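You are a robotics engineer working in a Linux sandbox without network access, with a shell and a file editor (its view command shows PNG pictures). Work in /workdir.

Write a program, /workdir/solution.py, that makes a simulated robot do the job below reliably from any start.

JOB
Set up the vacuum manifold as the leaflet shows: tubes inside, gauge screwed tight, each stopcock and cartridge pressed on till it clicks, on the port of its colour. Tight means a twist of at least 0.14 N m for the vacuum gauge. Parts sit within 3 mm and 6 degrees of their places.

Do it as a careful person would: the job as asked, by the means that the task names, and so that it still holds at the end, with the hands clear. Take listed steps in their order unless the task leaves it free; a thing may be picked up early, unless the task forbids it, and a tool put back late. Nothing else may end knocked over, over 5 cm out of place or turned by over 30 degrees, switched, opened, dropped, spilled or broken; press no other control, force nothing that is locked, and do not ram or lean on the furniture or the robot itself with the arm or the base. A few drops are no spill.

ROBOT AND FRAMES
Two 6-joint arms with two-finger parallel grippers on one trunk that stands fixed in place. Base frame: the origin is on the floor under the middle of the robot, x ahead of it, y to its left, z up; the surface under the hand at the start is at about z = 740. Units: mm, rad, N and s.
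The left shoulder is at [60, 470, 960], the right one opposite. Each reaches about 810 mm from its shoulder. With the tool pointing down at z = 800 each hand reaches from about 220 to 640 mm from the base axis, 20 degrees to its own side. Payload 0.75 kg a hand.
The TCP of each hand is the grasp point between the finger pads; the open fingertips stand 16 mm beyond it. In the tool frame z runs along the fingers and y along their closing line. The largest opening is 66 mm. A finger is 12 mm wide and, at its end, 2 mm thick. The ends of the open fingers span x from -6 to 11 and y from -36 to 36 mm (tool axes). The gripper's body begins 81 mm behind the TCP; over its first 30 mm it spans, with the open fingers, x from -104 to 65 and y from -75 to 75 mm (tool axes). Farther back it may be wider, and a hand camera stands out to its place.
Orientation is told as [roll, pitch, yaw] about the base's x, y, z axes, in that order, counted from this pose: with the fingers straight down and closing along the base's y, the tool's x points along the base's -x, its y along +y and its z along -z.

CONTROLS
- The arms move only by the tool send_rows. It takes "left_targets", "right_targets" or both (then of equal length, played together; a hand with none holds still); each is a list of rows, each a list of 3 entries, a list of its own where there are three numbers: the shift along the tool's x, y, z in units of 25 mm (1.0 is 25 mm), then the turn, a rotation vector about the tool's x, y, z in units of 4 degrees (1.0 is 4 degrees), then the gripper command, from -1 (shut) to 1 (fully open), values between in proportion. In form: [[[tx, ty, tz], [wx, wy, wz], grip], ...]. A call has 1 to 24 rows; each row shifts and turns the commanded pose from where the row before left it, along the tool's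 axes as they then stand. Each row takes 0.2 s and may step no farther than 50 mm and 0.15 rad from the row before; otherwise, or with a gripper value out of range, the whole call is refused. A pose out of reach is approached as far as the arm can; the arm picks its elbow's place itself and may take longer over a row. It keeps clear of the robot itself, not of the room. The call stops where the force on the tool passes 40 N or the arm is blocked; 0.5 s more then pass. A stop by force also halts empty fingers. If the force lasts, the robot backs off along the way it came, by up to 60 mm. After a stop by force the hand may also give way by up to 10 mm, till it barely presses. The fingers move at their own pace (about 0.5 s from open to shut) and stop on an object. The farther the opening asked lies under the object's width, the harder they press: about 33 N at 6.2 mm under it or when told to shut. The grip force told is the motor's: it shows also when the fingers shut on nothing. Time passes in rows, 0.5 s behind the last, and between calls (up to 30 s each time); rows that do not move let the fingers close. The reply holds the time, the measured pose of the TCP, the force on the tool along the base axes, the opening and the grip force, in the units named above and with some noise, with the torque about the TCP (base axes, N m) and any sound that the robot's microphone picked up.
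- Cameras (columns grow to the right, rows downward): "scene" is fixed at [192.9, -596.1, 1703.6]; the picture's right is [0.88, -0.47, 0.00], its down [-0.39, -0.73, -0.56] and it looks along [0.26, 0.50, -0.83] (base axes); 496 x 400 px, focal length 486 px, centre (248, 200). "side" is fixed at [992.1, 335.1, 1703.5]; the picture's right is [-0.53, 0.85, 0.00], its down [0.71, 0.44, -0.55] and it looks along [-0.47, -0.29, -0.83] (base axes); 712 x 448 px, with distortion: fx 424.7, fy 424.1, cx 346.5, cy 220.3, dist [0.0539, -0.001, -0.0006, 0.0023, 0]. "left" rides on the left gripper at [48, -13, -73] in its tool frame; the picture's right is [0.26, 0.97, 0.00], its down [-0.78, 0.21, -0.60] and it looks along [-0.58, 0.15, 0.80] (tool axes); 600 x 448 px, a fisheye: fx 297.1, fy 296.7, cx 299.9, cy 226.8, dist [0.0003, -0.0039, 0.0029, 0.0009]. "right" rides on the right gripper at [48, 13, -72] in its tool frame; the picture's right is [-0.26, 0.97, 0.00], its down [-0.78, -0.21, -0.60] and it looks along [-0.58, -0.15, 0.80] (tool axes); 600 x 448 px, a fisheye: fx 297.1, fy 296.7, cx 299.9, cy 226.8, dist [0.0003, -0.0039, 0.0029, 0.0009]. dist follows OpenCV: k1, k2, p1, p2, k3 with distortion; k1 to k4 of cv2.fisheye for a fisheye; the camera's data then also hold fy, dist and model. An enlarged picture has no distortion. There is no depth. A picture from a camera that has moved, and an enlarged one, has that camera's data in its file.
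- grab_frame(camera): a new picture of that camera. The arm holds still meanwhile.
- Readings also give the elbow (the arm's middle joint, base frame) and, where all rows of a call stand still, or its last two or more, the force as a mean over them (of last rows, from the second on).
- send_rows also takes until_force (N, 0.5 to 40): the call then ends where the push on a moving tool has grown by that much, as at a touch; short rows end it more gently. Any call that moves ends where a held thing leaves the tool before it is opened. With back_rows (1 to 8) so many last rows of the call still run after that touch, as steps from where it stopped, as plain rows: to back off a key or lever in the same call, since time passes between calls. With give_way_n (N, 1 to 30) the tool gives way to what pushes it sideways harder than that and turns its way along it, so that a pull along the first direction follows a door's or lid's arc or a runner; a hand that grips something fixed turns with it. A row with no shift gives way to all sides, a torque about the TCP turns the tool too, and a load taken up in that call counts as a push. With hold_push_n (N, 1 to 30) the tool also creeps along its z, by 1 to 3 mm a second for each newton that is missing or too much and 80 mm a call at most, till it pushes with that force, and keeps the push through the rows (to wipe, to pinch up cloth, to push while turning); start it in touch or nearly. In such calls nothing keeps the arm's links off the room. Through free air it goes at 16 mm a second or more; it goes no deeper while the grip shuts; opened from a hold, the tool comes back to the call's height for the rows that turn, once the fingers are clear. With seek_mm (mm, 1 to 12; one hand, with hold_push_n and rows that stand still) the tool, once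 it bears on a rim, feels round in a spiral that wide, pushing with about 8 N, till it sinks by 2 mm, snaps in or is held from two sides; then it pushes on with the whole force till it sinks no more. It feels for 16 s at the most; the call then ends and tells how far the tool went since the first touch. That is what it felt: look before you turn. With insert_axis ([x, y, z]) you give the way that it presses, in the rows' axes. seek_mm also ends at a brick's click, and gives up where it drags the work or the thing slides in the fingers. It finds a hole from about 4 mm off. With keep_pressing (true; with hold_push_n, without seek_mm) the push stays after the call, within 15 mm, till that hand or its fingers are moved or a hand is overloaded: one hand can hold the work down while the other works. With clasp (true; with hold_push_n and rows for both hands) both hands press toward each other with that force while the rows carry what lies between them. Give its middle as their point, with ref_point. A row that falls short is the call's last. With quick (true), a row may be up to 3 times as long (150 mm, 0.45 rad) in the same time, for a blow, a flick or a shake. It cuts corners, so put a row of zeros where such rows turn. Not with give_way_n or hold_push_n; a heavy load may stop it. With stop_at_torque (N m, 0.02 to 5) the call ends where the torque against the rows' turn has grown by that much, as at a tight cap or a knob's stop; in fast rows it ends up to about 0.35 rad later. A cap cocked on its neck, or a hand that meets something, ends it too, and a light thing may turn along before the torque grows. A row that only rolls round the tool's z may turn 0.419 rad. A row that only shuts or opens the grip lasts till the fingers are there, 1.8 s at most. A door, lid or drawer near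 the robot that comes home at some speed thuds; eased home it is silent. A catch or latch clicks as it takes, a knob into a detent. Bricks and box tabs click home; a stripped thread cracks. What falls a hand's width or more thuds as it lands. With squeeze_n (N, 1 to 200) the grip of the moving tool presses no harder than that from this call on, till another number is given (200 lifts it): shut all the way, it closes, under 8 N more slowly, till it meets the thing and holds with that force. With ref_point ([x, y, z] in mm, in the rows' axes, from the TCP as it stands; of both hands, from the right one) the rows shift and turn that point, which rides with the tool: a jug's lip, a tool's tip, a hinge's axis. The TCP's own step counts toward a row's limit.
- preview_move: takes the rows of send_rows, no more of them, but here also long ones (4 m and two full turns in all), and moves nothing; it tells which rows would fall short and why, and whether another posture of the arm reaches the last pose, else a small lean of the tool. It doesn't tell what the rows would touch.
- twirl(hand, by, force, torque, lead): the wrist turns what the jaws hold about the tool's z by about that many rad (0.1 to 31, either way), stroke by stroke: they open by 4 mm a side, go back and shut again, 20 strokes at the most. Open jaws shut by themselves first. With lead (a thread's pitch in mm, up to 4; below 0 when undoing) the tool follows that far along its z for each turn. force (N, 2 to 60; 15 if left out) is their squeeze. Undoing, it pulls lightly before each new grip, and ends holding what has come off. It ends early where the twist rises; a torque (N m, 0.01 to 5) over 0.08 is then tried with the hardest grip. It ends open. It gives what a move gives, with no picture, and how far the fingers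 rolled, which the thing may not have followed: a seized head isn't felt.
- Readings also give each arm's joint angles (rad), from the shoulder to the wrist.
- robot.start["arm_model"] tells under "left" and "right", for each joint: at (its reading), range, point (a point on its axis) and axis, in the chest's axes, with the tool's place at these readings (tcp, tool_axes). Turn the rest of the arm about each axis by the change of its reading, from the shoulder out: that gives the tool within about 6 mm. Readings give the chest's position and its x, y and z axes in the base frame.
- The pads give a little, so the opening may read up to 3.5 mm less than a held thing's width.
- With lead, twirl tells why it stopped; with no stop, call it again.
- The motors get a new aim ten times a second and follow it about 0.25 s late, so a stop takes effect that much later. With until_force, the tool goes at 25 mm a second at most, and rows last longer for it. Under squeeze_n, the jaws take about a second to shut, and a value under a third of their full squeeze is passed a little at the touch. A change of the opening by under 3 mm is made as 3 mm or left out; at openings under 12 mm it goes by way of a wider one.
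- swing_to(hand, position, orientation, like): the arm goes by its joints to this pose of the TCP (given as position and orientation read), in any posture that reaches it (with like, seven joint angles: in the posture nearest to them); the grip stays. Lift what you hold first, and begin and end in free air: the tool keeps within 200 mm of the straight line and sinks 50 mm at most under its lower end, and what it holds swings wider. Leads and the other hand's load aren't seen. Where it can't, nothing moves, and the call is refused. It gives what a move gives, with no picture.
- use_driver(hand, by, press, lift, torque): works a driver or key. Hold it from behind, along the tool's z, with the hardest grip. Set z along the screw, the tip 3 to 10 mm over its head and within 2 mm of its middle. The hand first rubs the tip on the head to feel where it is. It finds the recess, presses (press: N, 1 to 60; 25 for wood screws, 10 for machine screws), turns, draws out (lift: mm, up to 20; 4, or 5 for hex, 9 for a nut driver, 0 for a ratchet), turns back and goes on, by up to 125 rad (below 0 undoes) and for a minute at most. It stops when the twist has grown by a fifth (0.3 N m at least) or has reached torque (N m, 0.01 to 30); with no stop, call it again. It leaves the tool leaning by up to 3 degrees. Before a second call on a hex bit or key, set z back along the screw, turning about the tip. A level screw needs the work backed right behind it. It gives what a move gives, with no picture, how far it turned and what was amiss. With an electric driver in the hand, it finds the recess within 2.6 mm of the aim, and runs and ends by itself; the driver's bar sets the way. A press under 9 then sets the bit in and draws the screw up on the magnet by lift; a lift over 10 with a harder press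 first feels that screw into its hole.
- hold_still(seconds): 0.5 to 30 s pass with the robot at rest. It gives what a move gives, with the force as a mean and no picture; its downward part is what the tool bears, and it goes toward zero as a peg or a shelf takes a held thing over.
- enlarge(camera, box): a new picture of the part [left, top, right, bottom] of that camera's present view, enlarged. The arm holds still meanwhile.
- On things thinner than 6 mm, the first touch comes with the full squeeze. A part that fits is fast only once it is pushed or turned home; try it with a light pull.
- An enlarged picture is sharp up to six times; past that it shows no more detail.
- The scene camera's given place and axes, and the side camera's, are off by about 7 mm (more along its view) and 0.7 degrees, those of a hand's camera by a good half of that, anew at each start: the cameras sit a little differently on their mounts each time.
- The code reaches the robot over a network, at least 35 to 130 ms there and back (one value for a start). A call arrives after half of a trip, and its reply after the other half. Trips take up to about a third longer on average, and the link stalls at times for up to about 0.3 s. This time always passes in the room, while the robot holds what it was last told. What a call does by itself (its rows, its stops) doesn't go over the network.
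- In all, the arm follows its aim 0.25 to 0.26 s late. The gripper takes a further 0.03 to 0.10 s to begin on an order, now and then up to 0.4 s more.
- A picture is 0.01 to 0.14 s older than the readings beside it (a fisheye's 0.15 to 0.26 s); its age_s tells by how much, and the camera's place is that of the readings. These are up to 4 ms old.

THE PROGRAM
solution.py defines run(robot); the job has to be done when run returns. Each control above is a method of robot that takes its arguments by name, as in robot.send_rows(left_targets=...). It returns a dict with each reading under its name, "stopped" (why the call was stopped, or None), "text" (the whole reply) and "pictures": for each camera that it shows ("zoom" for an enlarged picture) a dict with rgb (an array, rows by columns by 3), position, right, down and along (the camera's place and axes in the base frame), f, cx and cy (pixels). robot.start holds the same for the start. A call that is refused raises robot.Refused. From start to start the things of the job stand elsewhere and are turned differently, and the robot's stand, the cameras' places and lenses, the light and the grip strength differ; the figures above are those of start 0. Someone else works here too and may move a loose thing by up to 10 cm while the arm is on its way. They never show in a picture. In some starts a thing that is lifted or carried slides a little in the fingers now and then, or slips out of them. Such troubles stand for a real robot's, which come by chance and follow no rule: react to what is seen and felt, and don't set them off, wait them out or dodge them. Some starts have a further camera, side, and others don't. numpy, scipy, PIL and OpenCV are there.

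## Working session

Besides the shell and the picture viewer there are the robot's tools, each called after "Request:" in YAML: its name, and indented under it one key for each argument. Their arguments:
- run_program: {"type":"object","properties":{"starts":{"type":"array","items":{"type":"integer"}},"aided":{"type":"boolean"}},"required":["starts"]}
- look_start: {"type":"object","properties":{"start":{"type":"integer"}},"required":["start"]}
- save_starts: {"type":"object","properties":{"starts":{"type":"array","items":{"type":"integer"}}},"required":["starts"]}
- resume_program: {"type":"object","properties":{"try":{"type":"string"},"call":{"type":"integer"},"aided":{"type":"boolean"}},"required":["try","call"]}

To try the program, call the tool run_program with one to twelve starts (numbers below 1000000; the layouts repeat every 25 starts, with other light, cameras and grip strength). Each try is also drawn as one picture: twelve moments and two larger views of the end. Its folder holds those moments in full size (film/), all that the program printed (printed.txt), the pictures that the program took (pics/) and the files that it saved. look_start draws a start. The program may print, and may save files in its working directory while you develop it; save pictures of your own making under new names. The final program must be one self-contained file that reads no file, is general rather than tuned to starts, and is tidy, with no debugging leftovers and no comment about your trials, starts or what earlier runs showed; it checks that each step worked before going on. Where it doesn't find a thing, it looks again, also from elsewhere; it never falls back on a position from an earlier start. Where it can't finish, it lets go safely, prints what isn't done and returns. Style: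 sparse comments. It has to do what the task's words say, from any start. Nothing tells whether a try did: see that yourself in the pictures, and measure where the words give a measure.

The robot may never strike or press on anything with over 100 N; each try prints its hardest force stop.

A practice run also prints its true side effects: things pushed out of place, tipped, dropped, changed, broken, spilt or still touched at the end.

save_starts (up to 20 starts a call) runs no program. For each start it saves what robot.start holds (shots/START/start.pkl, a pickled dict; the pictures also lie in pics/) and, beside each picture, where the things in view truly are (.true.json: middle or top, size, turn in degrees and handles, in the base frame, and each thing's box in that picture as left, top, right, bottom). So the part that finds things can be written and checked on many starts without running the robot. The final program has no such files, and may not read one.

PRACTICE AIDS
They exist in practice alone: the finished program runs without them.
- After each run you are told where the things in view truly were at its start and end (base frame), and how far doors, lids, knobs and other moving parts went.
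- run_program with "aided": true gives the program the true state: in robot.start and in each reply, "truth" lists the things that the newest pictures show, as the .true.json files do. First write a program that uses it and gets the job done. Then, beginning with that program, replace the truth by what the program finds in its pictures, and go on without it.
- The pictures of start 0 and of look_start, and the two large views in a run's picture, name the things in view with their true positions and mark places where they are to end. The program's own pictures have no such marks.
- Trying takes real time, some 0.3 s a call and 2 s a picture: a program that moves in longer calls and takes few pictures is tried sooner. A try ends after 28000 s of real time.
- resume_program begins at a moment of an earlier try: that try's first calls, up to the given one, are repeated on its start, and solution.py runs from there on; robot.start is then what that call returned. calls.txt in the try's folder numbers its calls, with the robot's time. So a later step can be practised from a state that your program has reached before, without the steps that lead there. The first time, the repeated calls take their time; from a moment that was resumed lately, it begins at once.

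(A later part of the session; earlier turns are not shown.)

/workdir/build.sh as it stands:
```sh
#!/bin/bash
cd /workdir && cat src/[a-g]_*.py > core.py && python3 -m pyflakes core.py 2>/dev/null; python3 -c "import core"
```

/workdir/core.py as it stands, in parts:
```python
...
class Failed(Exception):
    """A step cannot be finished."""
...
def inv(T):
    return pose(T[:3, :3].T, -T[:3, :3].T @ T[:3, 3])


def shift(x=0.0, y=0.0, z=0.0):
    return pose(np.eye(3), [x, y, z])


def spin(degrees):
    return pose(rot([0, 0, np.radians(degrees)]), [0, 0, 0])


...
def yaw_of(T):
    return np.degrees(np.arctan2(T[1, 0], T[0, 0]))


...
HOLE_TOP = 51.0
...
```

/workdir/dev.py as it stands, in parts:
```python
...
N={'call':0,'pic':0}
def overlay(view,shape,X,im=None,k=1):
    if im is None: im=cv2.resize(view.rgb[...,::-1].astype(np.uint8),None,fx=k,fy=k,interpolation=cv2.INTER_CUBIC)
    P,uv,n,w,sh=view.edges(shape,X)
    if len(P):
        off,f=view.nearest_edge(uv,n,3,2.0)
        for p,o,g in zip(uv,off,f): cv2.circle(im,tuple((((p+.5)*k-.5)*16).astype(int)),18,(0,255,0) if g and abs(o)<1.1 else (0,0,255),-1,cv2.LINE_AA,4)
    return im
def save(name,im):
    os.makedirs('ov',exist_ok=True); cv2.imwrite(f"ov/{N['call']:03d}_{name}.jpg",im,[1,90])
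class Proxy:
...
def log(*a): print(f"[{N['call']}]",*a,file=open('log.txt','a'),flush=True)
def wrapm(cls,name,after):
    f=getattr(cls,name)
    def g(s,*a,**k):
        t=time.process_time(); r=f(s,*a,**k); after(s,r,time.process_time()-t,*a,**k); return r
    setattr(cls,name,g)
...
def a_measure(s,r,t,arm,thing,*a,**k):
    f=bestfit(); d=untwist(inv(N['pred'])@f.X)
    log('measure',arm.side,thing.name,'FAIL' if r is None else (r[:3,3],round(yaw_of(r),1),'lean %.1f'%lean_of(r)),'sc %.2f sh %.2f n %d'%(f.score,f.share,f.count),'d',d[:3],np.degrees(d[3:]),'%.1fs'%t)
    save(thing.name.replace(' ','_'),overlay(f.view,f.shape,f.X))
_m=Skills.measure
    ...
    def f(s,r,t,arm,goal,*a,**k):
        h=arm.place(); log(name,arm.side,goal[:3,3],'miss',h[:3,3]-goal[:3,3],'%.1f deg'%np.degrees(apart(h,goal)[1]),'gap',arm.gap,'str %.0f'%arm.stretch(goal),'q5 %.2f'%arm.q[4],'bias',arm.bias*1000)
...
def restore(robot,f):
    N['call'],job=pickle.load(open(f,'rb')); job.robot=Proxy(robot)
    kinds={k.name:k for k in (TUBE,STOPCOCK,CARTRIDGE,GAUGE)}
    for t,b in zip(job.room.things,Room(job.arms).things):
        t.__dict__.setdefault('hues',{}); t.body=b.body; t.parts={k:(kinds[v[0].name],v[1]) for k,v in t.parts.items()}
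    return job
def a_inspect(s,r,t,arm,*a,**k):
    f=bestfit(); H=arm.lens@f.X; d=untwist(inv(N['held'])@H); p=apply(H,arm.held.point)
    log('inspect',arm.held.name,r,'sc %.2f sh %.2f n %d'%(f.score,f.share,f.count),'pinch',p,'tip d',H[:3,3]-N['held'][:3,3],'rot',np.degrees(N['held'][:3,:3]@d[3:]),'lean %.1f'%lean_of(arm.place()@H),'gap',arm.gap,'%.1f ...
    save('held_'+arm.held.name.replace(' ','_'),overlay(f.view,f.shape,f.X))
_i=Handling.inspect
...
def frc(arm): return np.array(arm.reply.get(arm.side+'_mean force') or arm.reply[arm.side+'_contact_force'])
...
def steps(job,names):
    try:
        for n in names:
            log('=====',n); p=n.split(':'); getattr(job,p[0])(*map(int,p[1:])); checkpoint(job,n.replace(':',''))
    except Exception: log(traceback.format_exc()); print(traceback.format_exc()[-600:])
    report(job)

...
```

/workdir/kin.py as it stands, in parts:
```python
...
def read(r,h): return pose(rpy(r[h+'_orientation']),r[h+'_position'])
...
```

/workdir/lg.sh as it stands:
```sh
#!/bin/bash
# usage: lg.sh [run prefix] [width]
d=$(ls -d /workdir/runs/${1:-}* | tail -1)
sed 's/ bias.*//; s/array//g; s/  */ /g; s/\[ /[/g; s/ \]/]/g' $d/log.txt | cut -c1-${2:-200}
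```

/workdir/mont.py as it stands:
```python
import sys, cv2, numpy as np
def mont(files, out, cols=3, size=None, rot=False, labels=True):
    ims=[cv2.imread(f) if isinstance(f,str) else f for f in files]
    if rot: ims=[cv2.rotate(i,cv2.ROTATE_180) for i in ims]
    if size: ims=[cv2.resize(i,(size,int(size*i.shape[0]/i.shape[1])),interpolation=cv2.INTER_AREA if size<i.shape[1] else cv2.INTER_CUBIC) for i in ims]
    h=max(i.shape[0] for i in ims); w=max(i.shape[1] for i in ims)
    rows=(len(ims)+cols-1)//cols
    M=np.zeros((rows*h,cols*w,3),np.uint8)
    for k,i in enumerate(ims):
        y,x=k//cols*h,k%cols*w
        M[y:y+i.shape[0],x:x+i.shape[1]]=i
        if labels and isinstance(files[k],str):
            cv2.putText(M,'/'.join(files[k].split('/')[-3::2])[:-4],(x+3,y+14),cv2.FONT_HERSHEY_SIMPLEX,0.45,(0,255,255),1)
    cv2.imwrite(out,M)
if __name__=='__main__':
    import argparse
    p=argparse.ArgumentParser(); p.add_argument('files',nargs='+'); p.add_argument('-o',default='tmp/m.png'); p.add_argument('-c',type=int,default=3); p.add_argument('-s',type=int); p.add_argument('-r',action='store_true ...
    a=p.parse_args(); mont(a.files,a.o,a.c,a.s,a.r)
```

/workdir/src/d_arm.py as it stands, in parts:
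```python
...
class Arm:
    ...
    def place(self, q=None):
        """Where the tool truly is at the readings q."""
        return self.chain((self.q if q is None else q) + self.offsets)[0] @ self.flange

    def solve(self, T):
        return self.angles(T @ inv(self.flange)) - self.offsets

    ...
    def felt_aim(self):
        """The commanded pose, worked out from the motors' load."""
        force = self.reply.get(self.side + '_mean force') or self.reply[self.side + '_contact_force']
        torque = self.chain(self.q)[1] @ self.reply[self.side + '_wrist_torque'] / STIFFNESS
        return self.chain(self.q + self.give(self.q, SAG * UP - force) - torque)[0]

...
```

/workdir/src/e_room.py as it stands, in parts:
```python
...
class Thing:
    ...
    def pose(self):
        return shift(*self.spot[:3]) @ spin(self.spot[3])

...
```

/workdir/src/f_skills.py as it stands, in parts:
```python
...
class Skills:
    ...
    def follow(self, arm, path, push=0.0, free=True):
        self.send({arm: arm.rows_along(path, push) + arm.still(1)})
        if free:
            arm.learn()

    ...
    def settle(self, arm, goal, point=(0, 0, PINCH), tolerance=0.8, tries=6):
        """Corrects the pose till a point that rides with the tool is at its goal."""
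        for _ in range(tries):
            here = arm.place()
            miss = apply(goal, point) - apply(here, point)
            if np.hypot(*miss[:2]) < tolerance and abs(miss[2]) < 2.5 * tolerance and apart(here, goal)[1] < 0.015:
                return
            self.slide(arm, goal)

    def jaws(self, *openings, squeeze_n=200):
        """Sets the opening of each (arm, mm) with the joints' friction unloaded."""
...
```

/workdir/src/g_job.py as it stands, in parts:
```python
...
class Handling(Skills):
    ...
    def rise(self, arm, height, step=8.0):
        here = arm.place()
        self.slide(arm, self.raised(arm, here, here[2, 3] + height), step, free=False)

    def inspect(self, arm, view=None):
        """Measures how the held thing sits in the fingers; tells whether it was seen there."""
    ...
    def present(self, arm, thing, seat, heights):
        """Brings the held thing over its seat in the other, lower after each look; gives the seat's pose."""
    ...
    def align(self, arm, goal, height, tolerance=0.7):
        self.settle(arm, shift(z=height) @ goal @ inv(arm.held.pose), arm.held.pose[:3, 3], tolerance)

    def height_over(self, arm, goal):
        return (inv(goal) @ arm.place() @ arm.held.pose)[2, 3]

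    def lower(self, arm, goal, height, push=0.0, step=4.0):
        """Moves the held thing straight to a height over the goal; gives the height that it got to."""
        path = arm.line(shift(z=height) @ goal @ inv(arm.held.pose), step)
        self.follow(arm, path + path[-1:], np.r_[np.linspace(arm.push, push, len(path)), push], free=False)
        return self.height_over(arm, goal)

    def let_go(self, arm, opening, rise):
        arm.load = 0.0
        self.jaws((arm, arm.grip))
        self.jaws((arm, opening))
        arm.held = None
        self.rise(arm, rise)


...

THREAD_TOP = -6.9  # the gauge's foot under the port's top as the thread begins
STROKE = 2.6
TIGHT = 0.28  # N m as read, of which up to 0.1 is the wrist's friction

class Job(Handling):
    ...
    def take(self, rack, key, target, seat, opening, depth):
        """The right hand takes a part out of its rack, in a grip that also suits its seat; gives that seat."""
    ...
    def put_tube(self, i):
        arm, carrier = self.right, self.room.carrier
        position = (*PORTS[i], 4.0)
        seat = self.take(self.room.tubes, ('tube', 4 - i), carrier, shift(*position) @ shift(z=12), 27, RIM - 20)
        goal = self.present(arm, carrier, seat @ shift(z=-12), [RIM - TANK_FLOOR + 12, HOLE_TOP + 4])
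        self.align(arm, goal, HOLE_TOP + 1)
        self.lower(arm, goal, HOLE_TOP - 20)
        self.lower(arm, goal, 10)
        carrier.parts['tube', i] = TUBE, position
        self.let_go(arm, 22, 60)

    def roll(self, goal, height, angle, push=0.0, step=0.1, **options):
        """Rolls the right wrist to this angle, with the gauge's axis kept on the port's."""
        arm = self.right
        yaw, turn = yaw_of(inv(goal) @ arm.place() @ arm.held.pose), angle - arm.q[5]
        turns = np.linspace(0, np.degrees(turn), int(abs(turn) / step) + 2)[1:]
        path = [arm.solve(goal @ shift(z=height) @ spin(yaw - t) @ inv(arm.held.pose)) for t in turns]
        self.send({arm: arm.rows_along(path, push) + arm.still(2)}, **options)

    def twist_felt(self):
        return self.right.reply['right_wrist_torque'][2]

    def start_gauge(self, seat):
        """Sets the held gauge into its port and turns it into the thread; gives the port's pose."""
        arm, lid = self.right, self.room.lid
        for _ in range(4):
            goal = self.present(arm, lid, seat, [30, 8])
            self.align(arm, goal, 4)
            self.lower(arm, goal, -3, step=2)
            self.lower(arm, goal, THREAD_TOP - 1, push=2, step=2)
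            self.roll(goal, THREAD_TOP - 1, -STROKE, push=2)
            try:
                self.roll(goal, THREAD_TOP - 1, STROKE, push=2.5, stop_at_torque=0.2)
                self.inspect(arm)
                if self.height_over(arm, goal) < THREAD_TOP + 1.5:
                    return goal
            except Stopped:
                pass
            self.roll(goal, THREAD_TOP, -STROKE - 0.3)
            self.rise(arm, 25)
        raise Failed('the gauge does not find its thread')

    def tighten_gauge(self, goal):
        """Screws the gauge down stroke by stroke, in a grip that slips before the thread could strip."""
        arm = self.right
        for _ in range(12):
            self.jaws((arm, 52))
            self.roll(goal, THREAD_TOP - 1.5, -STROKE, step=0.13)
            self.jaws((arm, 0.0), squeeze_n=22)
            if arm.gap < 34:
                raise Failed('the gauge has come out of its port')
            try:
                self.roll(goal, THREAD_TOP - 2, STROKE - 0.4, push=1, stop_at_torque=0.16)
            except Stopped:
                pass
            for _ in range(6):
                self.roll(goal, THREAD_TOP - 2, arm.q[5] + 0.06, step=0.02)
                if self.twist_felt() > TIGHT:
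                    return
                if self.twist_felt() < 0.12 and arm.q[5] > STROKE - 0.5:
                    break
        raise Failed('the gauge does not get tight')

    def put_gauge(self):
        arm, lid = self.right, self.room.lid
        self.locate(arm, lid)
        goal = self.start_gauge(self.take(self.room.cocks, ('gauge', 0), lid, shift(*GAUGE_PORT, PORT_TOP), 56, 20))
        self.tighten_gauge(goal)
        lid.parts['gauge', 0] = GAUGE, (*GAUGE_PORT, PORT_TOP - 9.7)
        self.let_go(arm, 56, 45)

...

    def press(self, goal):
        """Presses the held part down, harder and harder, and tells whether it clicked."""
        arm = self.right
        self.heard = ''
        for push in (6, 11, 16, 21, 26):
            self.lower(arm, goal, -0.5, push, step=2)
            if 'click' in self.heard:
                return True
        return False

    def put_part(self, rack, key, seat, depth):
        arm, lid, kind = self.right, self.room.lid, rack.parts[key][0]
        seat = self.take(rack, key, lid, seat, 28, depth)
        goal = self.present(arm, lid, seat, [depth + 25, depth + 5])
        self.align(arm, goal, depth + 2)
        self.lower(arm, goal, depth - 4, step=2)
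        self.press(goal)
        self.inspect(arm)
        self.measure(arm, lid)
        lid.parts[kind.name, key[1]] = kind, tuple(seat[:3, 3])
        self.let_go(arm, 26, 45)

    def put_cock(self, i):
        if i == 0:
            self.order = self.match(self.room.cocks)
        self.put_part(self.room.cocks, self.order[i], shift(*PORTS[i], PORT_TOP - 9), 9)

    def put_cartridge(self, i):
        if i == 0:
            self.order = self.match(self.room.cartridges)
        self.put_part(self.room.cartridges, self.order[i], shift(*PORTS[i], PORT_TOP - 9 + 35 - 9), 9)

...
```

View /workdir/tmp/a.png

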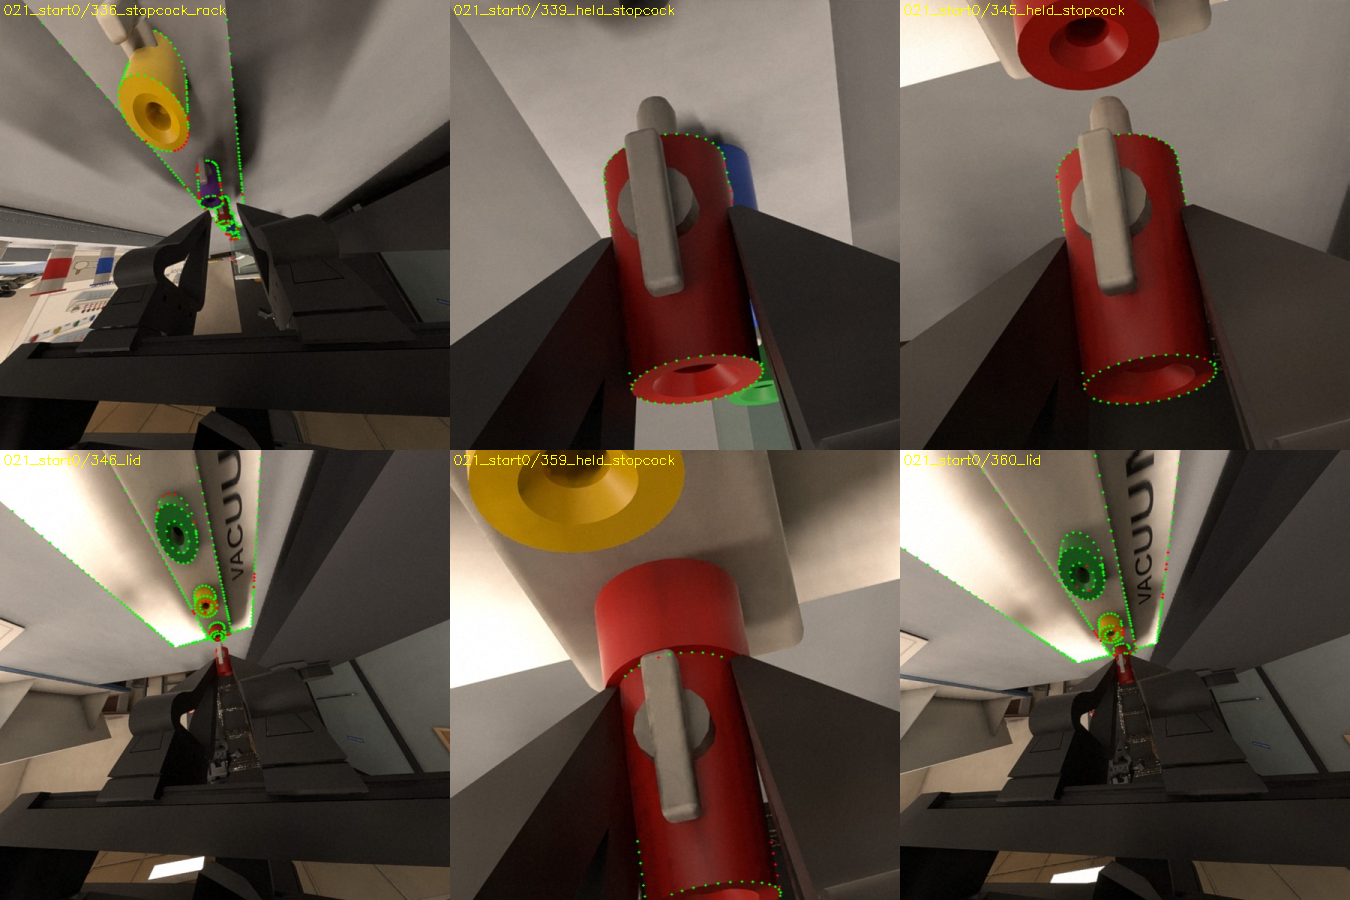

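```bash
cd /workdir; python3 - <<'E'
s=open('src/g_job.py').read()
a=s.index("    def start_gauge("); b=s.index("    def tighten_gauge(")
s=s[:a]+'''    def start_gauge(self, seat):
        """Sets the held gauge into its port and turns it into the thread; gives the port's pose."""
        arm, lid = self.right, self.room.lid
        for _ in range(4):
            goal = self.present(arm, lid, seat, [30, 10])
            self.roll(goal, 8, -STROKE, step=0.13)
            goal = goal @ spin(yaw_of(inv(goal) @ arm.place() @ arm.held.pose))
            self.align(arm, goal, 4)
            self.lower(arm, goal, THREAD_TOP - 1, push=1.5, step=2)
            try:
                self.roll(goal, THREAD_TOP - 1.5, STROKE, push=2, stop_at_torque=0.2)
                self.inspect(arm)
                if self.height_over(arm, goal) < THREAD_TOP + 1:
                    return goal
            except Stopped:
                pass
            self.roll(goal, THREAD_TOP + 3, -STROKE - 0.3)
            self.rise(arm, 25)
        raise Failed('the gauge does not find its thread')

'''+s[b:]
s=s.replace("THREAD_TOP = -6.9","THREAD_TOP = -4.6")
s=s.replace("""        for _ in range(12):
            self.jaws((arm, 52))
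            self.roll(goal, THREAD_TOP - 1.5, -STROKE, step=0.13)""","""        for stroke in range(1, 13):
            height = max(THREAD_TOP - 1.25 * stroke, GAUGE_SEAT)
            self.jaws((arm, 52))
            self.roll(goal, height, -STROKE, step=0.13)""")
s=s.replace("self.roll(goal, THREAD_TOP - 2, STROKE - 0.4, push=1, stop_at_torque=0.16)","self.roll(goal, height - 1, STROKE - 0.2, push=0.5, stop_at_torque=0.16)")
s=s.replace("""            for _ in range(6):
                self.roll(goal, THREAD_TOP - 2, arm.q[5] + 0.06, step=0.02)
                if self.twist_felt() > TIGHT:
                    return
                if self.twist_felt() < 0.12 and arm.q[5] > STROKE - 0.5:
                    break
""","""            while arm.q[5] < STROKE + 0.2 and (arm.q[5] < STROKE - 0.3 or self.twist_felt() > 0.14):
                self.roll(goal, height - 1, arm.q[5] + 0.1, step=0.025)
                if self.twist_felt() > TIGHT:
                    return
""")
s=s.replace("STROKE = 2.6\n","GAUGE_SEAT = -9.7\nSTROKE = 2.6\n").replace("PORT_TOP - 9.7","PORT_TOP + GAUGE_SEAT")
a=s.index("    def press(self"); b=s.index("    def put_cock(")
s=s[:a]+'''    def press(self, goal):
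        """Presses the held part down and eases off again, harder each time, till it clicks."""
        arm = self.right
        for push in (10, 13, 16, 19):
            seated = arm.solve(shift(z=-0.5) @ goal @ inv(arm.held.pose))
            ramp = push * np.array([0.3, 0.5, 0.7, 0.85, 1, 1, 1, 1, 0.7, 0.4, 0.15, 0.05])
            self.heard = ''
            self.follow(arm, [seated] * len(ramp), ramp, free=False)
            if 'snap' in self.heard or 'click' in self.heard:
                return True
            if self.height_over(arm, goal) < -2.5:
                self.inspect(arm)
        return False

    def put_part(self, rack, key, seat, depth):
        arm, lid, kind = self.right, self.room.lid, rack.parts[key][0]
        seat = self.take(rack, key, lid, seat, 28, depth)
        for _ in range(4):
            goal = self.present(arm, lid, seat, [depth + 25, depth + 5])
            self.align(arm, goal, depth + 2, 1.0)
            self.lower(arm, goal, depth - 4, step=2)
            if self.lower(arm, goal, 1, push=1.5, step=2) < depth - 3 and self.press(goal):
                self.inspect(arm)
                self.lower(arm, goal, self.height_over(arm, goal))
                lid.parts[kind.name, key[1]] = kind, tuple(seat[:3, 3])
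                self.let_go(arm, 26, 45)
                return
            self.rise(arm, 25)
        raise Failed(f'a {kind.name} does not click in')

'''+s[b:]
s=s.replace("self.align(arm, goal, HOLE_TOP + 1)","self.align(arm, goal, HOLE_TOP + 1, 1.2)")
open('src/g_job.py','w').write(s)
s=open('src/f_skills.py').read()
s=s.replace("abs(miss[2]) < 2.5 * tolerance","abs(miss[2]) < 2.5")
open('src/f_skills.py','w').write(s)
s=open('dev.py').read()
s=s.replace("    save(thing.name.replace(' ','_'),overlay(f.view,f.shape,f.X))","    save(thing.name.replace(' ','_'),overlay(f.view,f.shape,f.X)); dump(thing.name,f,thing.parts)")
s=s.replace("    save('held_'+arm.held.name.replace(' ','_'),overlay(f.view,f.shape,f.X))","    save('held_'+arm.held.name.replace(' ','_'),overlay(f.view,f.shape,f.X)); dump('held_'+arm.held.name,f,{})")
s+='''
def dump(name,f,parts):
    if not N.get('dump'): return
    v=f.view; os.makedirs('pk',exist_ok=True)
    pic=dict(rgb=v.rgb.astype(np.uint8),f=v.focal[0],fy=v.focal[1],cx=v.centre[0]+.5,cy=v.centre[1]+.5,dist=v.dist,model='fisheye' if v.dist is not None else '')
    pickle.dump((pic,v.camera,v.blockers[:1],f.X,{k:p[1] for k,p in parts.items()}),open(f"pk/{N['call']:03d}_{name.replace(' ','_')}.pkl",'wb'))
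wrapm(Job,'press',lambda s,r,t,goal:log('press',r,'h %.1f'%s.height_over(s.right,goal),frc(s.right)))
'''
open('dev.py','w').write(s)
E
./build.sh; cat > solution.py <<'E'
import sys; sys.path.insert(0,'/workdir')
from dev import *
def run(robot):
    job=restore(robot,'/workdir/runs/015_start0/ck_put_lid.pkl'); N['dump']=1
    job.room.lid.height=job.room.lid.spot[4]=832.
    for a in job.arms: a.bias*=0; a.aim=a.felt_aim()
    steps(job,['put_gauge']+['put_cock:%d'%i for i in range(5)]+['put_cartridge:0'])
E
```

```text
(no output)
```

Request:
resume_program:
  try: "015_start0"
  call: 251

```text
start 0: the program ran to its end; ended at 1036 s after 301 calls; force stops 0; side effects: none; picture: runs/022_start0/film.png
truly, at the start (base frame, mm): manifold tank middle [463.0, 67.0, 793.0], turned -68.0 degrees; tube carrier middle [404.0, 356.0, 786.0], turned -118.0 degrees; manifold lid middle [621.0, 362.0, 763.0], turned -88.0 degrees; collection tube middle [682.0, -258.0, 787.0], turned -104.0 degrees; collection tube middle [672.0, -297.0, 787.0], turned -104.0 degrees; collection tube middle [663.0, -336.0, 787.0], turned -104.0 degrees; collection tube middle [653.0, -375.0, 787.0], turned -104.0 degrees; collection tube middle [643.0, -414.0, 787.0], turned -104.0 degrees; red stopcock middle [357.0, -212.0, 764.0], turned -98.0 degrees; red cartridge middle [558.0, -243.0, 782.0], turned -89.0 degrees; yellow stopcock middle [346.0, -292.0, 764.0], turned -98.0 degrees; yellow cartridge middle [556.0, -123.0, 782.0], turned -89.0 degrees; green stopcock middle [368.0, -133.0, 764.0], turned -98.0 degrees; green cartridge middle [558.0, -283.0, 782.0], turned -89.0 degrees; blue stopcock middle [362.0, -173.0, 764.0], turned -98.0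 degrees; blue cartridge middle [557.0, -203.0, 782.0], turned -89.0 degrees
truly, at the end (base frame, mm): manifold tank middle [319.0, 50.0, 793.0], turned -80.0 degrees; tube carrier middle [321.0, 51.0, 794.0], turned -80.0 degrees; manifold lid middle [318.0, 51.0, 855.0], turned -80.0 degrees; red stopcock middle [287.0, 145.0, 887.0], turned -80.0 degrees; red cartridge middle [287.0, 147.0, 933.0], turned -110.0 degrees; yellow stopcock middle [293.0, 111.0, 887.0], turned -79.0 degrees; yellow cartridge middle [555.0, -123.0, 782.0], turned -90.0 degrees; green stopcock middle [299.0, 76.0, 887.0], turned -81.0 degrees; green cartridge middle [557.0, -283.0, 782.0], turned -89.0 degrees; blue stopcock middle [305.0, 42.0, 887.0], turned -80.0 degrees; blue cartridge middle [556.0, -203.0, 782.0], turned -89.0 degrees; purple stopcock middle [311.0, 7.0, 887.0], turned -84.0 degrees; purple cartridge middle [556.0, -163.0, 782.0], turned -90.0 degrees; vacuum gauge middle [321.0, -50.0, 891.0], turned 93.0 degrees
```

```bash
cd /workdir; ./lg.sh 022 170| grep -v 'jaws\|calib\|thing\|slide\|travel\|measure\|checkp' | tail -n +4
```

```text
[264] inspect gauge True sc 0.98 sh 0.88 n 114 pinch [-0.9 -0.1 10.5] tip d [0. 0. -0.1] rot [-0. -0. -0.] lean 0.3 gap 38.4 0.0s
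[267] inspect gauge True sc 0.97 sh 0.88 n 114 pinch [-0.9 -0.1 10.5] tip d [-0. -0. 0.] rot [0. -0. -0.] lean 0.3 gap 38.4 0.0s
[269] roll [-1.3 -1.8 5.3] q6 -2.59 F [9.6 16.8 -0.3] Tz 0.03 gap 38.4
[276] lower to -5.6 push 1.5 got [-1.5 -0.7 -4.5] [-0.1 0. 0.] F [-6.7 -9.2 -1.8] gap 38.4
[279] roll [-0.6 -0.7 -5.8] q6 2.60 F [8.2 9.2 4.1] Tz 0.03 gap 38.2
[280] inspect gauge True sc 0.91 sh 0.88 n 107 pinch [-0.9 -0.1 10.3] tip d [-0. -0.3 -0.3] rot [0.5 -0.1 0.] lean 0.2 gap 38.2 0.0s
[283] roll [-0.4 1.4 -8.2] q6 -2.58 F [8.6 15.2 -0.7] Tz 0.01 gap 52.3
[287] roll [-1.5 -0.2 -8.8] q6 2.39 F [4. 2.5 -0.9] Tz 0.01 gap 38.4
[290] roll [0.2 1.1 -9.5] q6 -2.59 F [7.3 12.8 -2.5] Tz -0.02 gap 52.5
[293] roll [-1.7 0.4 -8.7] q6 -2.19 F [-9.3 -14.7 0.] Tz 0.05 gap 38.9
[294] roll [-1.7 0.5 -8.4] q6 -2.09 F [-9.3 -14.9 0.2] Tz 0.06 gap 38.9
[295] roll [-1.3 0.1 -8.] q6 -1.98 F [-4.2 -7.4 -2.9] Tz 0.05 gap 38.9
[296] roll [-1.1 -0.1 -8.3] q6 -1.88 F [-3.9 -6.9 -3.] Tz 0.06 gap 38.9
[297] roll [-1.4 0.3 -8.5] q6 -1.79 F [-4.5 -6.9 -3.1] Tz 0.07 gap 38.9
[298] roll [-1.4 0.4 -8.5] q6 -1.68 F [-4.8 -7.1 -3.2] Tz 0.05 gap 38.9
[299] roll [-1.6 0.6 -8.6] q6 -1.58 F [-4.2 -7. -2.9] Tz 0.11 gap 38.9
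[300] roll [-1.7 0.8 -8.3] q6 -1.47 F [-4.5 -7.1 -2.9] Tz 0.09 gap 38.9
[301] roll [-1.4 0.9 -8.6] q6 -1.37 F [-5.9 -8.7 -4.2] Tz 0.08 gap 38.9
[302] roll [-1.6 1. -8.1] q6 -1.27 F [-6.4 -9.2 -4.1] Tz 0.08 gap 38.6
[303] roll [-1.6 1.1 -8.1] q6 -1.17 F [-5.4 -8.6 -4.2] Tz 0.02 gap 38.6
[304] roll [-1.6 1.4 -7.7] q6 -1.07 F [-5.1 -8.3 -4.] Tz 0.03 gap 38.6
[305] roll [-1.6 1.4 -7.7] q6 -0.96 F [-5.1 -8.5 -4.2] Tz 0.07 gap 38.6
[306] roll [-1.6 1.4 -7.6] q6 -0.86 F [-6.9 -10.7 -6.1] Tz 0.05 gap 38.6
[307] roll [-1.6 1.4 -7.8] q6 -0.76 F [-6.2 -9.8 -5.7] Tz 0.04 gap 38.6
[308] roll [-1.3 1.3 -8.1] q6 -0.66 F [1.5 2.8 -0.8] Tz 0.05 gap 38.6
[309] roll [-1.2 1.6 -8.5] q6 -0.56 F [1.4 2.7 -1.1] Tz 0.09 gap 38.6
[310] roll [-1.1 1.6 -8.6] q6 -0.46 F [0.3 0.7 -2.3] Tz 0.05 gap 38.6
[311] roll [-1. 1.1 -9.1] q6 -0.36 F [3.9 7.1 -1.5] Tz 0.07 gap 38.6
[312] roll [-1.1 1.2 -9.1] q6 -0.25 F [0.1 -0.9 -3.8] Tz 0.08 gap 38.6
[313] roll [-1.1 1.1 -9.] q6 -0.15 F [-1.4 -2.8 -4.8] Tz 0.03 gap 38.6
[314] roll [-1. 1.3 -8.7] q6 -0.05 F [-1.8 -3.2 -5.1] Tz 0.06 gap 38.6
[315] roll [-0.8 1.2 -8.7] q6 0.06 F [3.3 4.5 -2.5] Tz 0.07 gap 38.6
[316] roll [-0.8 1.3 -10.5] q6 0.17 F [7. 11. -0.7] Tz 0.09 gap 38.6
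[317] roll [-1.1 1.5 -10.2] q6 0.26 F [5.8 8.9 -1.7] Tz 0.09 gap 38.6
[318] roll [-0.9 1.5 -10.1] q6 0.36 F [5.6 9.2 -1.6] Tz 0.08 gap 38.6
[319] roll [-1.1 1.5 -10.3] q6 0.47 F [8.4 12.8 -1.4] Tz 0.1 gap 38.6
[320] roll [-1.1 1.6 -10.5] q6 0.57 F [7.9 12.2 -0.1] Tz 0.05 gap 38.6
[321] roll [-1. 1.6 -10.3] q6 0.67 F [6.5 11.6 -2.9] Tz 0.08 gap 38.6
[322] roll [-0.7 1.4 -10.3] q6 0.77 F [7.8 12.1 -2.2] Tz 0.06 gap 38.6
[323] roll [-0.4 1.2 -10.9] q6 0.87 F [7.3 11.6 -2.6] Tz 0.11 gap 38.6
[324] roll [-0.5 1.5 -10.7] q6 0.97 F [6.9 11.5 -2.8] Tz 0.08 gap 38.6
[325] roll [-0.3 1.5 -10.6] q6 1.07 F [7.6 12.6 -1.1] Tz 0.1 gap 38.6
[326] roll [-0. 1.4 -10.8] q6 1.18 F [10.6 17. 0.8] Tz 0.06 gap 38.6
[327] roll [-1. 1.1 -10.8] q6 1.27 F [8.4 13.3 -0.7] Tz 0.09 gap 38.6
[328] roll [-1.1 1. -10.9] q6 1.38 F [5.3 8.2 -3.1] Tz 0.08 gap 38.6
[329] roll [-1.2 0.9 -10.6] q6 1.47 F [0.2 -0.4 -6.9] Tz 0.05 gap 38.6
[330] roll [-0.8 0.8 -10.5] q6 1.57 F [3.9 6.1 -3.2] Tz 0.11 gap 38.6
[331] roll [-0.7 0.7 -10.3] q6 1.67 F [5.2 8.3 -1.5] Tz 0.12 gap 38.6
[332] roll [-0.7 0.7 -10.7] q6 1.77 F [0.7 0.9 -5.6] Tz 0.07 gap 38.6
[333] roll [-0.5 0.3 -10.5] q6 1.87 F [6.3 9.5 -0.8] Tz 0.07 gap 38.6
[334] roll [-0.6 0.6 -10.5] q6 1.97 F [1.9 2.8 -4.2] Tz 0.06 gap 38.6
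[335] roll [-0.6 0.4 -10.2] q6 2.07 F [-2.1 -2.9 -4.8] Tz 0.08 gap 38.6
[336] roll [-0.5 0.3 -10.8] q6 2.17 F [-2.1 -3.4 -5.5] Tz 0.05 gap 38.6
[337] roll [-0.6 0.1 -10.6] q6 2.28 F [-2.6 -3. -5.] Tz 0.06 gap 38.6
[338] roll [-0.7 -0.3 -10.6] q6 2.38 F [3.4 5.3 -2.6] Tz 0.09 gap 38.6
[341] roll [-0.3 -0.9 -9.9] q6 -2.58 F [9.7 16.4 -0.3] Tz 0.03 gap 51.7
[344] roll [-2.2 -1.3 -9.7] q6 -1.20 F [-6. -12.6 -6.6] Tz 0.04 gap 38.9
[345] roll [-2. -1.2 -9.3] q6 -1.11 F [3.1 1.2 0.4] Tz 0.06 gap 38.9
[346] roll [-2.1 -1. -8.9] q6 -1.02 F [0.4 -3.4 -2.4] Tz 0.08 gap 38.9
[347] roll [-2.1 -0.8 -8.6] q6 -0.93 F [2.1 -0.6 -1.1] Tz 0.08 gap 38.9
[348] roll [-1.9 -0.7 -8.5] q6 -0.84 F [1.9 0.6 -0.1] Tz 0.1 gap 38.9
[349] roll [-1.9 -0.4 -8.5] q6 -0.75 F [2.4 0.8 -0.3] Tz 0.06 gap 38.9
[350] roll [-1.9 -0.3 -8.6] q6 -0.66 F [2.8 1. 0.1] Tz 0.08 gap 38.9
[351] roll [-1.8 -0.2 -8.5] q6 -0.58 F [1. -1.1 -0.2] Tz 0.05 gap 38.9
[352] roll [-1.7 -0. -8.4] q6 -0.49 F [0.9 -0.9 0.] Tz 0.01 gap 38.9
[353] roll [-1.5 0.1 -8.6] q6 -0.40 F [5.4 5.8 0.9] Tz 0.06 gap 38.9
[354] roll [-1.5 0.3 -8.7] q6 -0.31 F [4.9 4.8 -0.] Tz 0.04 gap 38.9
[355] roll [-1.4 0.4 -8.7] q6 -0.23 F [4.7 4.8 -1.1] Tz 0.05 gap 38.9
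[356] roll [-1.2 0.5 -8.7] q6 -0.14 F [3.5 3.1 -0.6] Tz 0.07 gap 38.9
[357] roll [-1. 0.5 -8.6] q6 -0.05 F [4.6 3.8 0.3] Tz 0.07 gap 38.9
[358] roll [-0.8 0.6 -8.3] q6 0.04 F [3.4 2.6 -0.8] Tz 0.06 gap 38.9
[359] roll [-0.6 0.7 -8.3] q6 0.13 F [3.3 3.2 -2.6] Tz 0.03 gap 38.9
[360] roll [-0.4 0.6 -8.3] q6 0.22 F [3.3 2.9 -0.5] Tz 0.08 gap 38.9
[361] roll [-0.3 0.7 -8.6] q6 0.31 F [1.6 0.3 -4.] Tz 0.08 gap 38.9
[362] roll [-0.1 0.6 -8.3] q6 0.39 F [1.1 -0.9 -5.4] Tz 0.03 gap 38.9
[363] roll [-0.1 0.6 -8.] q6 0.48 F [2.9 3.2 -2.9] Tz 0.08 gap 38.9
[364] roll [-0. 0.5 -8.5] q6 0.57 F [0.9 0.2 -4.2] Tz 0.07 gap 38.9
[365] roll [-0.2 0.5 -9.9] q6 0.65 F [-0.5 -3. -6.9] Tz 0.09 gap 38.9
[366] roll [0. 0.5 -9.5] q6 0.73 F [-1.1 -3. -7.3] Tz 0.13 gap 38.9
[367] roll [0.2 0.4 -10.] q6 0.81 F [4. 4.3 -4.8] Tz 0.16 gap 38.9
[368] roll [0.3 0.4 -9.8] q6 0.88 F [3.5 3.9 -5.3] Tz 0.17 gap 38.9
[369] roll [0.4 0.4 -9.9] q6 0.95 F [4.1 4.4 -5.2] Tz 0.25 gap 38.9
[370] roll [0.5 0.2 -10.] q6 1.02 F [8.7 11.2 -3.2] Tz 0.31 gap 38.9
[373] ===== put_cock:0
[375] match (([2.1, 53.6, 124.3, -133. , -86.2]), ([122.2, -132.4, 2.7, -89.1, 44.2]), ([2, 4, 0, 1, 3]))
[384] inspect stopcock True sc 0.95 sh 0.68 n 62 pinch [-0.8 -0.1 10.7] tip d [0.2 -0.1 -0.2] rot [0. -0.1 -0.1] lean 0.3 gap 13.0 0.0s
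[384] took ('stopcock', 2) (0.4991623848441408, 35, -180.0, -180.0) 0.7s
[387] inspect stopcock True sc 0.97 sh 0.68 n 63 pinch [-0.7 -0.1 10.6] tip d [0.1 -0. -0.2] rot [0. -0. -0.1] lean 0.5 gap 13.0 0.0s
[390] inspect stopcock True sc 0.94 sh 0.68 n 61 pinch [-0.7 -0.1 10.6] tip d [-0. 0. 0.] rot [-0. -0. 0.] lean 0.3 gap 13.0 0.0s
[396] lower to 5 push 0 got [-0.5 -1.5 8.9] [-0.2 0.2 0.2] F [-9.1 -14.8 -3.3] gap 13.0
[397] lower to 1 push 1.5 got [-0.3 0.3 2.2] [-0.1 0.2 -0.1] F [6.2 12.9 5.9] gap 13.0
[398] >> send_rows None | heard: snap
[398] press True h 1.2 [-6.4 -13.2 -3.2]
[399] inspect stopcock True sc 0.94 sh 0.68 n 60 pinch [-0.6 -0.1 10.5] tip d [0.2 0.1 -0.2] rot [-0.1 0.3 0.2] lean 0.1 gap 13.0 0.0s
[400] lower to 1.3 push 0 got [0.3 -0.1 1.2] [-0.3 0. -0.1] F [7.3 11. 3.6] gap 13.0
[403] ===== put_cock:1
[413] inspect stopcock True sc 0.97 sh 0.69 n 64 pinch [1.1 -0.1 12.4] tip d [-0.2 -0.1 -0.2] rot [-0. 0. 0.1] lean 0.5 gap 13.0 0.0s
[413] took ('stopcock', 4) (0.854644475439467, 30, -180.0, -180.0) 0.6s
[416] inspect stopcock True sc 0.92 sh 0.69 n 61 pinch [1.2 -0.1 12.1] tip d [0.1 0. -0.3] rot [0. -0. -0.] lean 0.5 gap 13.0 0.0s
[419] inspect stopcock True sc 0.85 sh 0.68 n 55 pinch [1.1 -0.1 12.4] tip d [-0.1 0. 0.3] rot [-0. 0.3 0.1] lean 0.3 gap 13.0 0.0s
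[422] lower to 5 push 0 got [-0. -0.6 8.3] [-0.1 0.1 0.4] F [-7.4 -13.3 -2.8] gap 13.0
[423] lower to 1 push 1.5 got [0.7 -0.8 1.1] [-0.2 -0.1 0.4] F [-4.9 -9. -1.4] gap 13.0
[424] >> send_rows None | heard: snap
[424] press True h -0.0 [-5.8 -7.9 -1.6]
[425] inspect stopcock True sc 0.91 sh 0.68 n 58 pinch [1.2 -0.1 12.4] tip d [0.2 -0.1 -0.1] rot [0.1 0.2 -0.3] lean 0.4 gap 13.0 0.0s
[426] lower to 0.0 push 0 got [-0.1 -0.3 -0.1] [-0.1 0.2 0.2] F [7.9 13.2 4.9] gap 13.0
[429] ===== put_cock:2
[438] inspect stopcock True sc 0.85 sh 0.69 n 56 pinch [-0.8 -0.1 9.5] tip d [0.3 -0.2 -0.8] rot [0.1 0.2 -0.2] lean 0.5 gap 12.8 0.0s
[438] took ('stopcock', 0) (0.9048980207604622, 25, -170.0, -170.0) 0.6s
[441] inspect stopcock True sc 0.87 sh 0.69 n 58 pinch [-0.9 -0.1 9.7] tip d [-0. 0. 0.2] rot [-0.1 0.2 0.1] lean 0.1 gap 12.8 0.0s
[444] inspect stopcock True sc 0.85 sh 0.69 n 57 pinch [-0.9 -0.1 9.7] tip d [0. -0. -0.1] rot [0. 0. -0.] lean 0.4 gap 12.8 0.0s
[447] lower to 5 push 0 got [-0.8 0.8 6.7] [0.1 0.2 -0.] F [6.8 10.3 2.7] gap 12.8
[448] lower to 1 push 1.5 got [-0.8 0.4 1.3] [-0.2 0.2 0.] F [6.3 9.4 4.8] gap 12.6
[449] >> send_rows None | heard: snap
[449] press True h 0.1 [-9.2 -14.7 -5.2]
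[450] inspect stopcock True sc 0.90 sh 0.64 n 56 pinch [-0.8 -0.2 9.7] tip d [0.3 0.2 -0.1] rot [-0.3 0.7 0.6] lean 0.6 gap 12.6 0.0s
[451] lower to 0.1 push 0 got [-0.3 0.5 0.3] [-0.2 -0.2 0.4] F [4.4 6.3 1.7] gap 12.6
[454] ===== put_cock:3
[463] inspect stopcock True sc 0.98 sh 0.62 n 59 pinch [-1.2 -0.1 10.1] tip d [-0.8 0.5 -0.4] rot [-0.8 -0.6 1.5] lean 1.9 gap 12.6 0.2s
[463] took ('stopcock', 1) (0.8996902142300567, 25, -170.0, -170.0) 0.7s
[466] inspect stopcock True sc 0.97 sh 0.65 n 60 pinch [-1.2 -0.1 10.1] tip d [0.1 0. -0.] rot [-0. 0.2 0.] lean 0.0 gap 12.8 0.0s
[469] inspect stopcock True sc 0.87 sh 0.65 n 54 pinch [-1.2 -0.2 10.1] tip d [-0.1 0. 0.1] rot [-0. -0.1 0.] lean 0.4 gap 12.8 0.0s
[473] lower to 5 push 0 got [0.1 -0.2 6.7] [0.1 0.1 -0.] F [-3.6 -6.2 -1.7] gap 12.8
[474] lower to 1 push 1.5 got [0.5 -0.2 1.9] [0.2 0. -0.2] F [-2.3 -4.8 0.3] gap 12.8
[475] >> send_rows None | heard: snap
[475] press True h 0.4 [0.9 0.9 1.1]
[476] inspect stopcock True sc 0.90 sh 0.62 n 54 pinch [-1.2 -0.2 10.] tip d [0. -0.2 -0.1] rot [0.2 -0.1 -0.4] lean 0.7 gap 12.6 0.0s
[477] lower to 0.4 push 0 got [1.6 -1.4 1.4] [-0.1 -0.2 0.1] F [-2.5 -5.9 -1.9] gap 12.6
[480] ===== put_cock:4
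[491] inspect stopcock True sc 0.94 sh 0.67 n 60 pinch [0.2 -0.1 11.3] tip d [0.1 -0.1 -0.4] rot [-0. -0. 0.] lean 0.1 gap 12.8 0.0s
[491] took ('stopcock', 3) (0.8866253559601187, 25, -170.0, -170.0) 0.5s
[494] inspect stopcock True sc 0.83 sh 0.68 n 54 pinch [0.2 -0.1 11.4] tip d [0. 0.1 0.1] rot [-0.1 0.1 0.2] lean 0.2 gap 12.8 0.0s
[497] inspect stopcock True sc 0.80 sh 0.68 n 52 pinch [0.2 -0.1 11.3] tip d [0. -0. -0.1] rot [0. -0.1 -0.] lean 0.4 gap 12.8 0.0s
[501] lower to 5 push 0 got [-0.4 -0.1 7.9] [0. 0.2 -0.] F [-2.7 -2.2 -1.6] gap 12.8
[502] lower to 1 push 1.5 got [-0. -0.2 2.2] [0.3 0.2 0.1] F [-1. -0.6 -0.2] gap 12.6
[503] >> send_rows None | heard: snap
[503] press True h 0.8 [-2.8 -3. -1.6]
[504] inspect stopcock True sc 0.76 sh 0.64 n 47 pinch [0.3 -0.1 11.] tip d [1.2 -0.1 -0.8] rot [0.1 2.8 -0.3] lean 2.7 gap 12.6 0.2s
[505] lower to 1.0 push 0 got [1. 0.3 0.9] [0.3 -0.3 0.3] F [2. 4.3 -0.5] gap 12.6
[508] ===== put_cartridge:0
[511] match (([2.1, 53.6, 124.3, -133. , -86.2]), ([44.4, -86.8, -131.8, 1.8, 121.9]), ([3, 0, 4, 2, 1]))
[525] inspect cartridge True sc 0.81 sh 0.69 n 99 pinch [-1.3 -0. 10.6] tip d [0.2 0.1 -0.8] rot [-0.1 0.1 0.2] lean 0.5 gap 14.5 0.0s
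[525] took ('cartridge', 3) (0.7578279657718638, 40, -180.0, 150.0) 0.9s
[528] inspect cartridge True sc 0.79 sh 0.69 n 96 pinch [-1.3 -0. 10.8] tip d [0.3 0. -0.1] rot [-0. 0.4 0.] lean 0.5 gap 14.5 0.2s
[531] inspect cartridge True sc 0.79 sh 0.69 n 95 pinch [-1.3 -0. 10.8] tip d [0. -0. -0.] rot [0. 0. -0.] lean 0.5 gap 14.5 0.2s
[535] lower to 5 push 0 got [-0.1 -0.2 8.3] [-0.1 0.2 -0.2] F [-0.9 -3.2 -0.7] gap 14.5
[536] lower to 1 push 1.5 got [-0.6 0. 6.2] [-0.3 0.4 -0.1] F [-2.3 -5.5 -0.4] gap 14.5
[539] inspect cartridge True sc 0.80 sh 0.69 n 97 pinch [-1.3 -0.1 10.8] tip d [0.1 -0. -0.1] rot [-0. 0.1 0.] lean 0.5 gap 14.5 0.0s
[542] inspect cartridge True sc 0.77 sh 0.69 n 93 pinch [-1.3 -0.1 10.8] tip d [0. -0. -0.] rot [-0. 0. 0.] lean 0.1 gap 14.5 0.2s
[545] lower to 5 push 0 got [-0.3 0.5 7.3] [-0.1 0.1 -0.2] F [-2.7 -4.4 -1.9] gap 14.5
[546] lower to 1 push 1.5 got [-0.9 0.4 5.2] [-0.1 0.4 -0.1] F [2.5 9.4 5.5] gap 14.5
[547] >> send_rows None | heard: snap
[547] press True h -0.0 [1.4 3.5 1.4]
[548] inspect cartridge True sc 0.79 sh 0.68 n 94 pinch [-1.3 -0.1 10.7] tip d [0.4 0. -0.4] rot [0. 0.5 -0.] lean 0.4 gap 14.3 0.2s
[549] lower to 0.0 push 0 got [-1.1 0.4 -0.4] [-0.1 -0. -0.1] F [5.1 13.9 5.] gap 14.3
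```

```bash
cd /workdir; python3 mont.py runs/022_start0/ov/{491,497,504,525,531,548}* -o tmp/a.png -c 3 -s 480; ls runs/022_start0/pk | tr '\n' ' '
```

```text
253_lid.pkl 255_stopcock_rack.pkl 258_stopcock_rack.pkl 261_held_gauge.pkl 264_held_gauge.pkl 265_lid.pkl 267_held_gauge.pkl 268_lid.pkl 280_held_gauge.pkl 375_stopcock_rack.pkl 378_stopcock_rack.pkl 381_stopcock_rack.pkl 384_held_stopcock.pkl 387_held_stopcock.pkl 388_lid.pkl 390_held_stopcock.pkl 391_lid.pkl 399_held_stopcock.pkl 406_stopcock_rack.pkl 409_stopcock_rack.pkl 413_held_stopcock.pkl 416_held_stopcock.pkl 417_lid.pkl 419_held_stopcock.pkl 420_lid.pkl 425_held_stopcock.pkl 432_stopcock_rack.pkl 435_stopcock_rack.pkl 438_held_stopcock.pkl 441_held_stopcock.pkl 442_lid.pkl 444_held_stopcock.pkl 445_lid.pkl 450_held_stopcock.pkl 457_stopcock_rack.pkl 460_stopcock_rack.pkl 463_held_stopcock.pkl 466_held_stopcock.pkl 467_lid.pkl 469_held_stopcock.pkl 470_lid.pkl 476_held_stopcock.pkl 483_stopcock_rack.pkl 486_stopcock_rack.pkl 491_held_stopcock.pkl 494_held_stopcock.pkl 495_lid.pkl 497_held_stopcock.pkl 498_lid.pkl 504_held_stopcock.pkl 511_cartridge_rack.pkl 514_cartridge_rack.pkl 517_cartridge_rack.pkl 522_cartridge_rack.pkl 525_held_cartridge.pkl 528_held_cartridge.pkl 529_lid.pkl 531_held_cartridge.pkl 532_lid.pkl 539_held_cartridge.pkl 540_lid.pkl 542_held_cartridge.pkl 543_lid.pkl 548_held_cartridge.pkl 
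```

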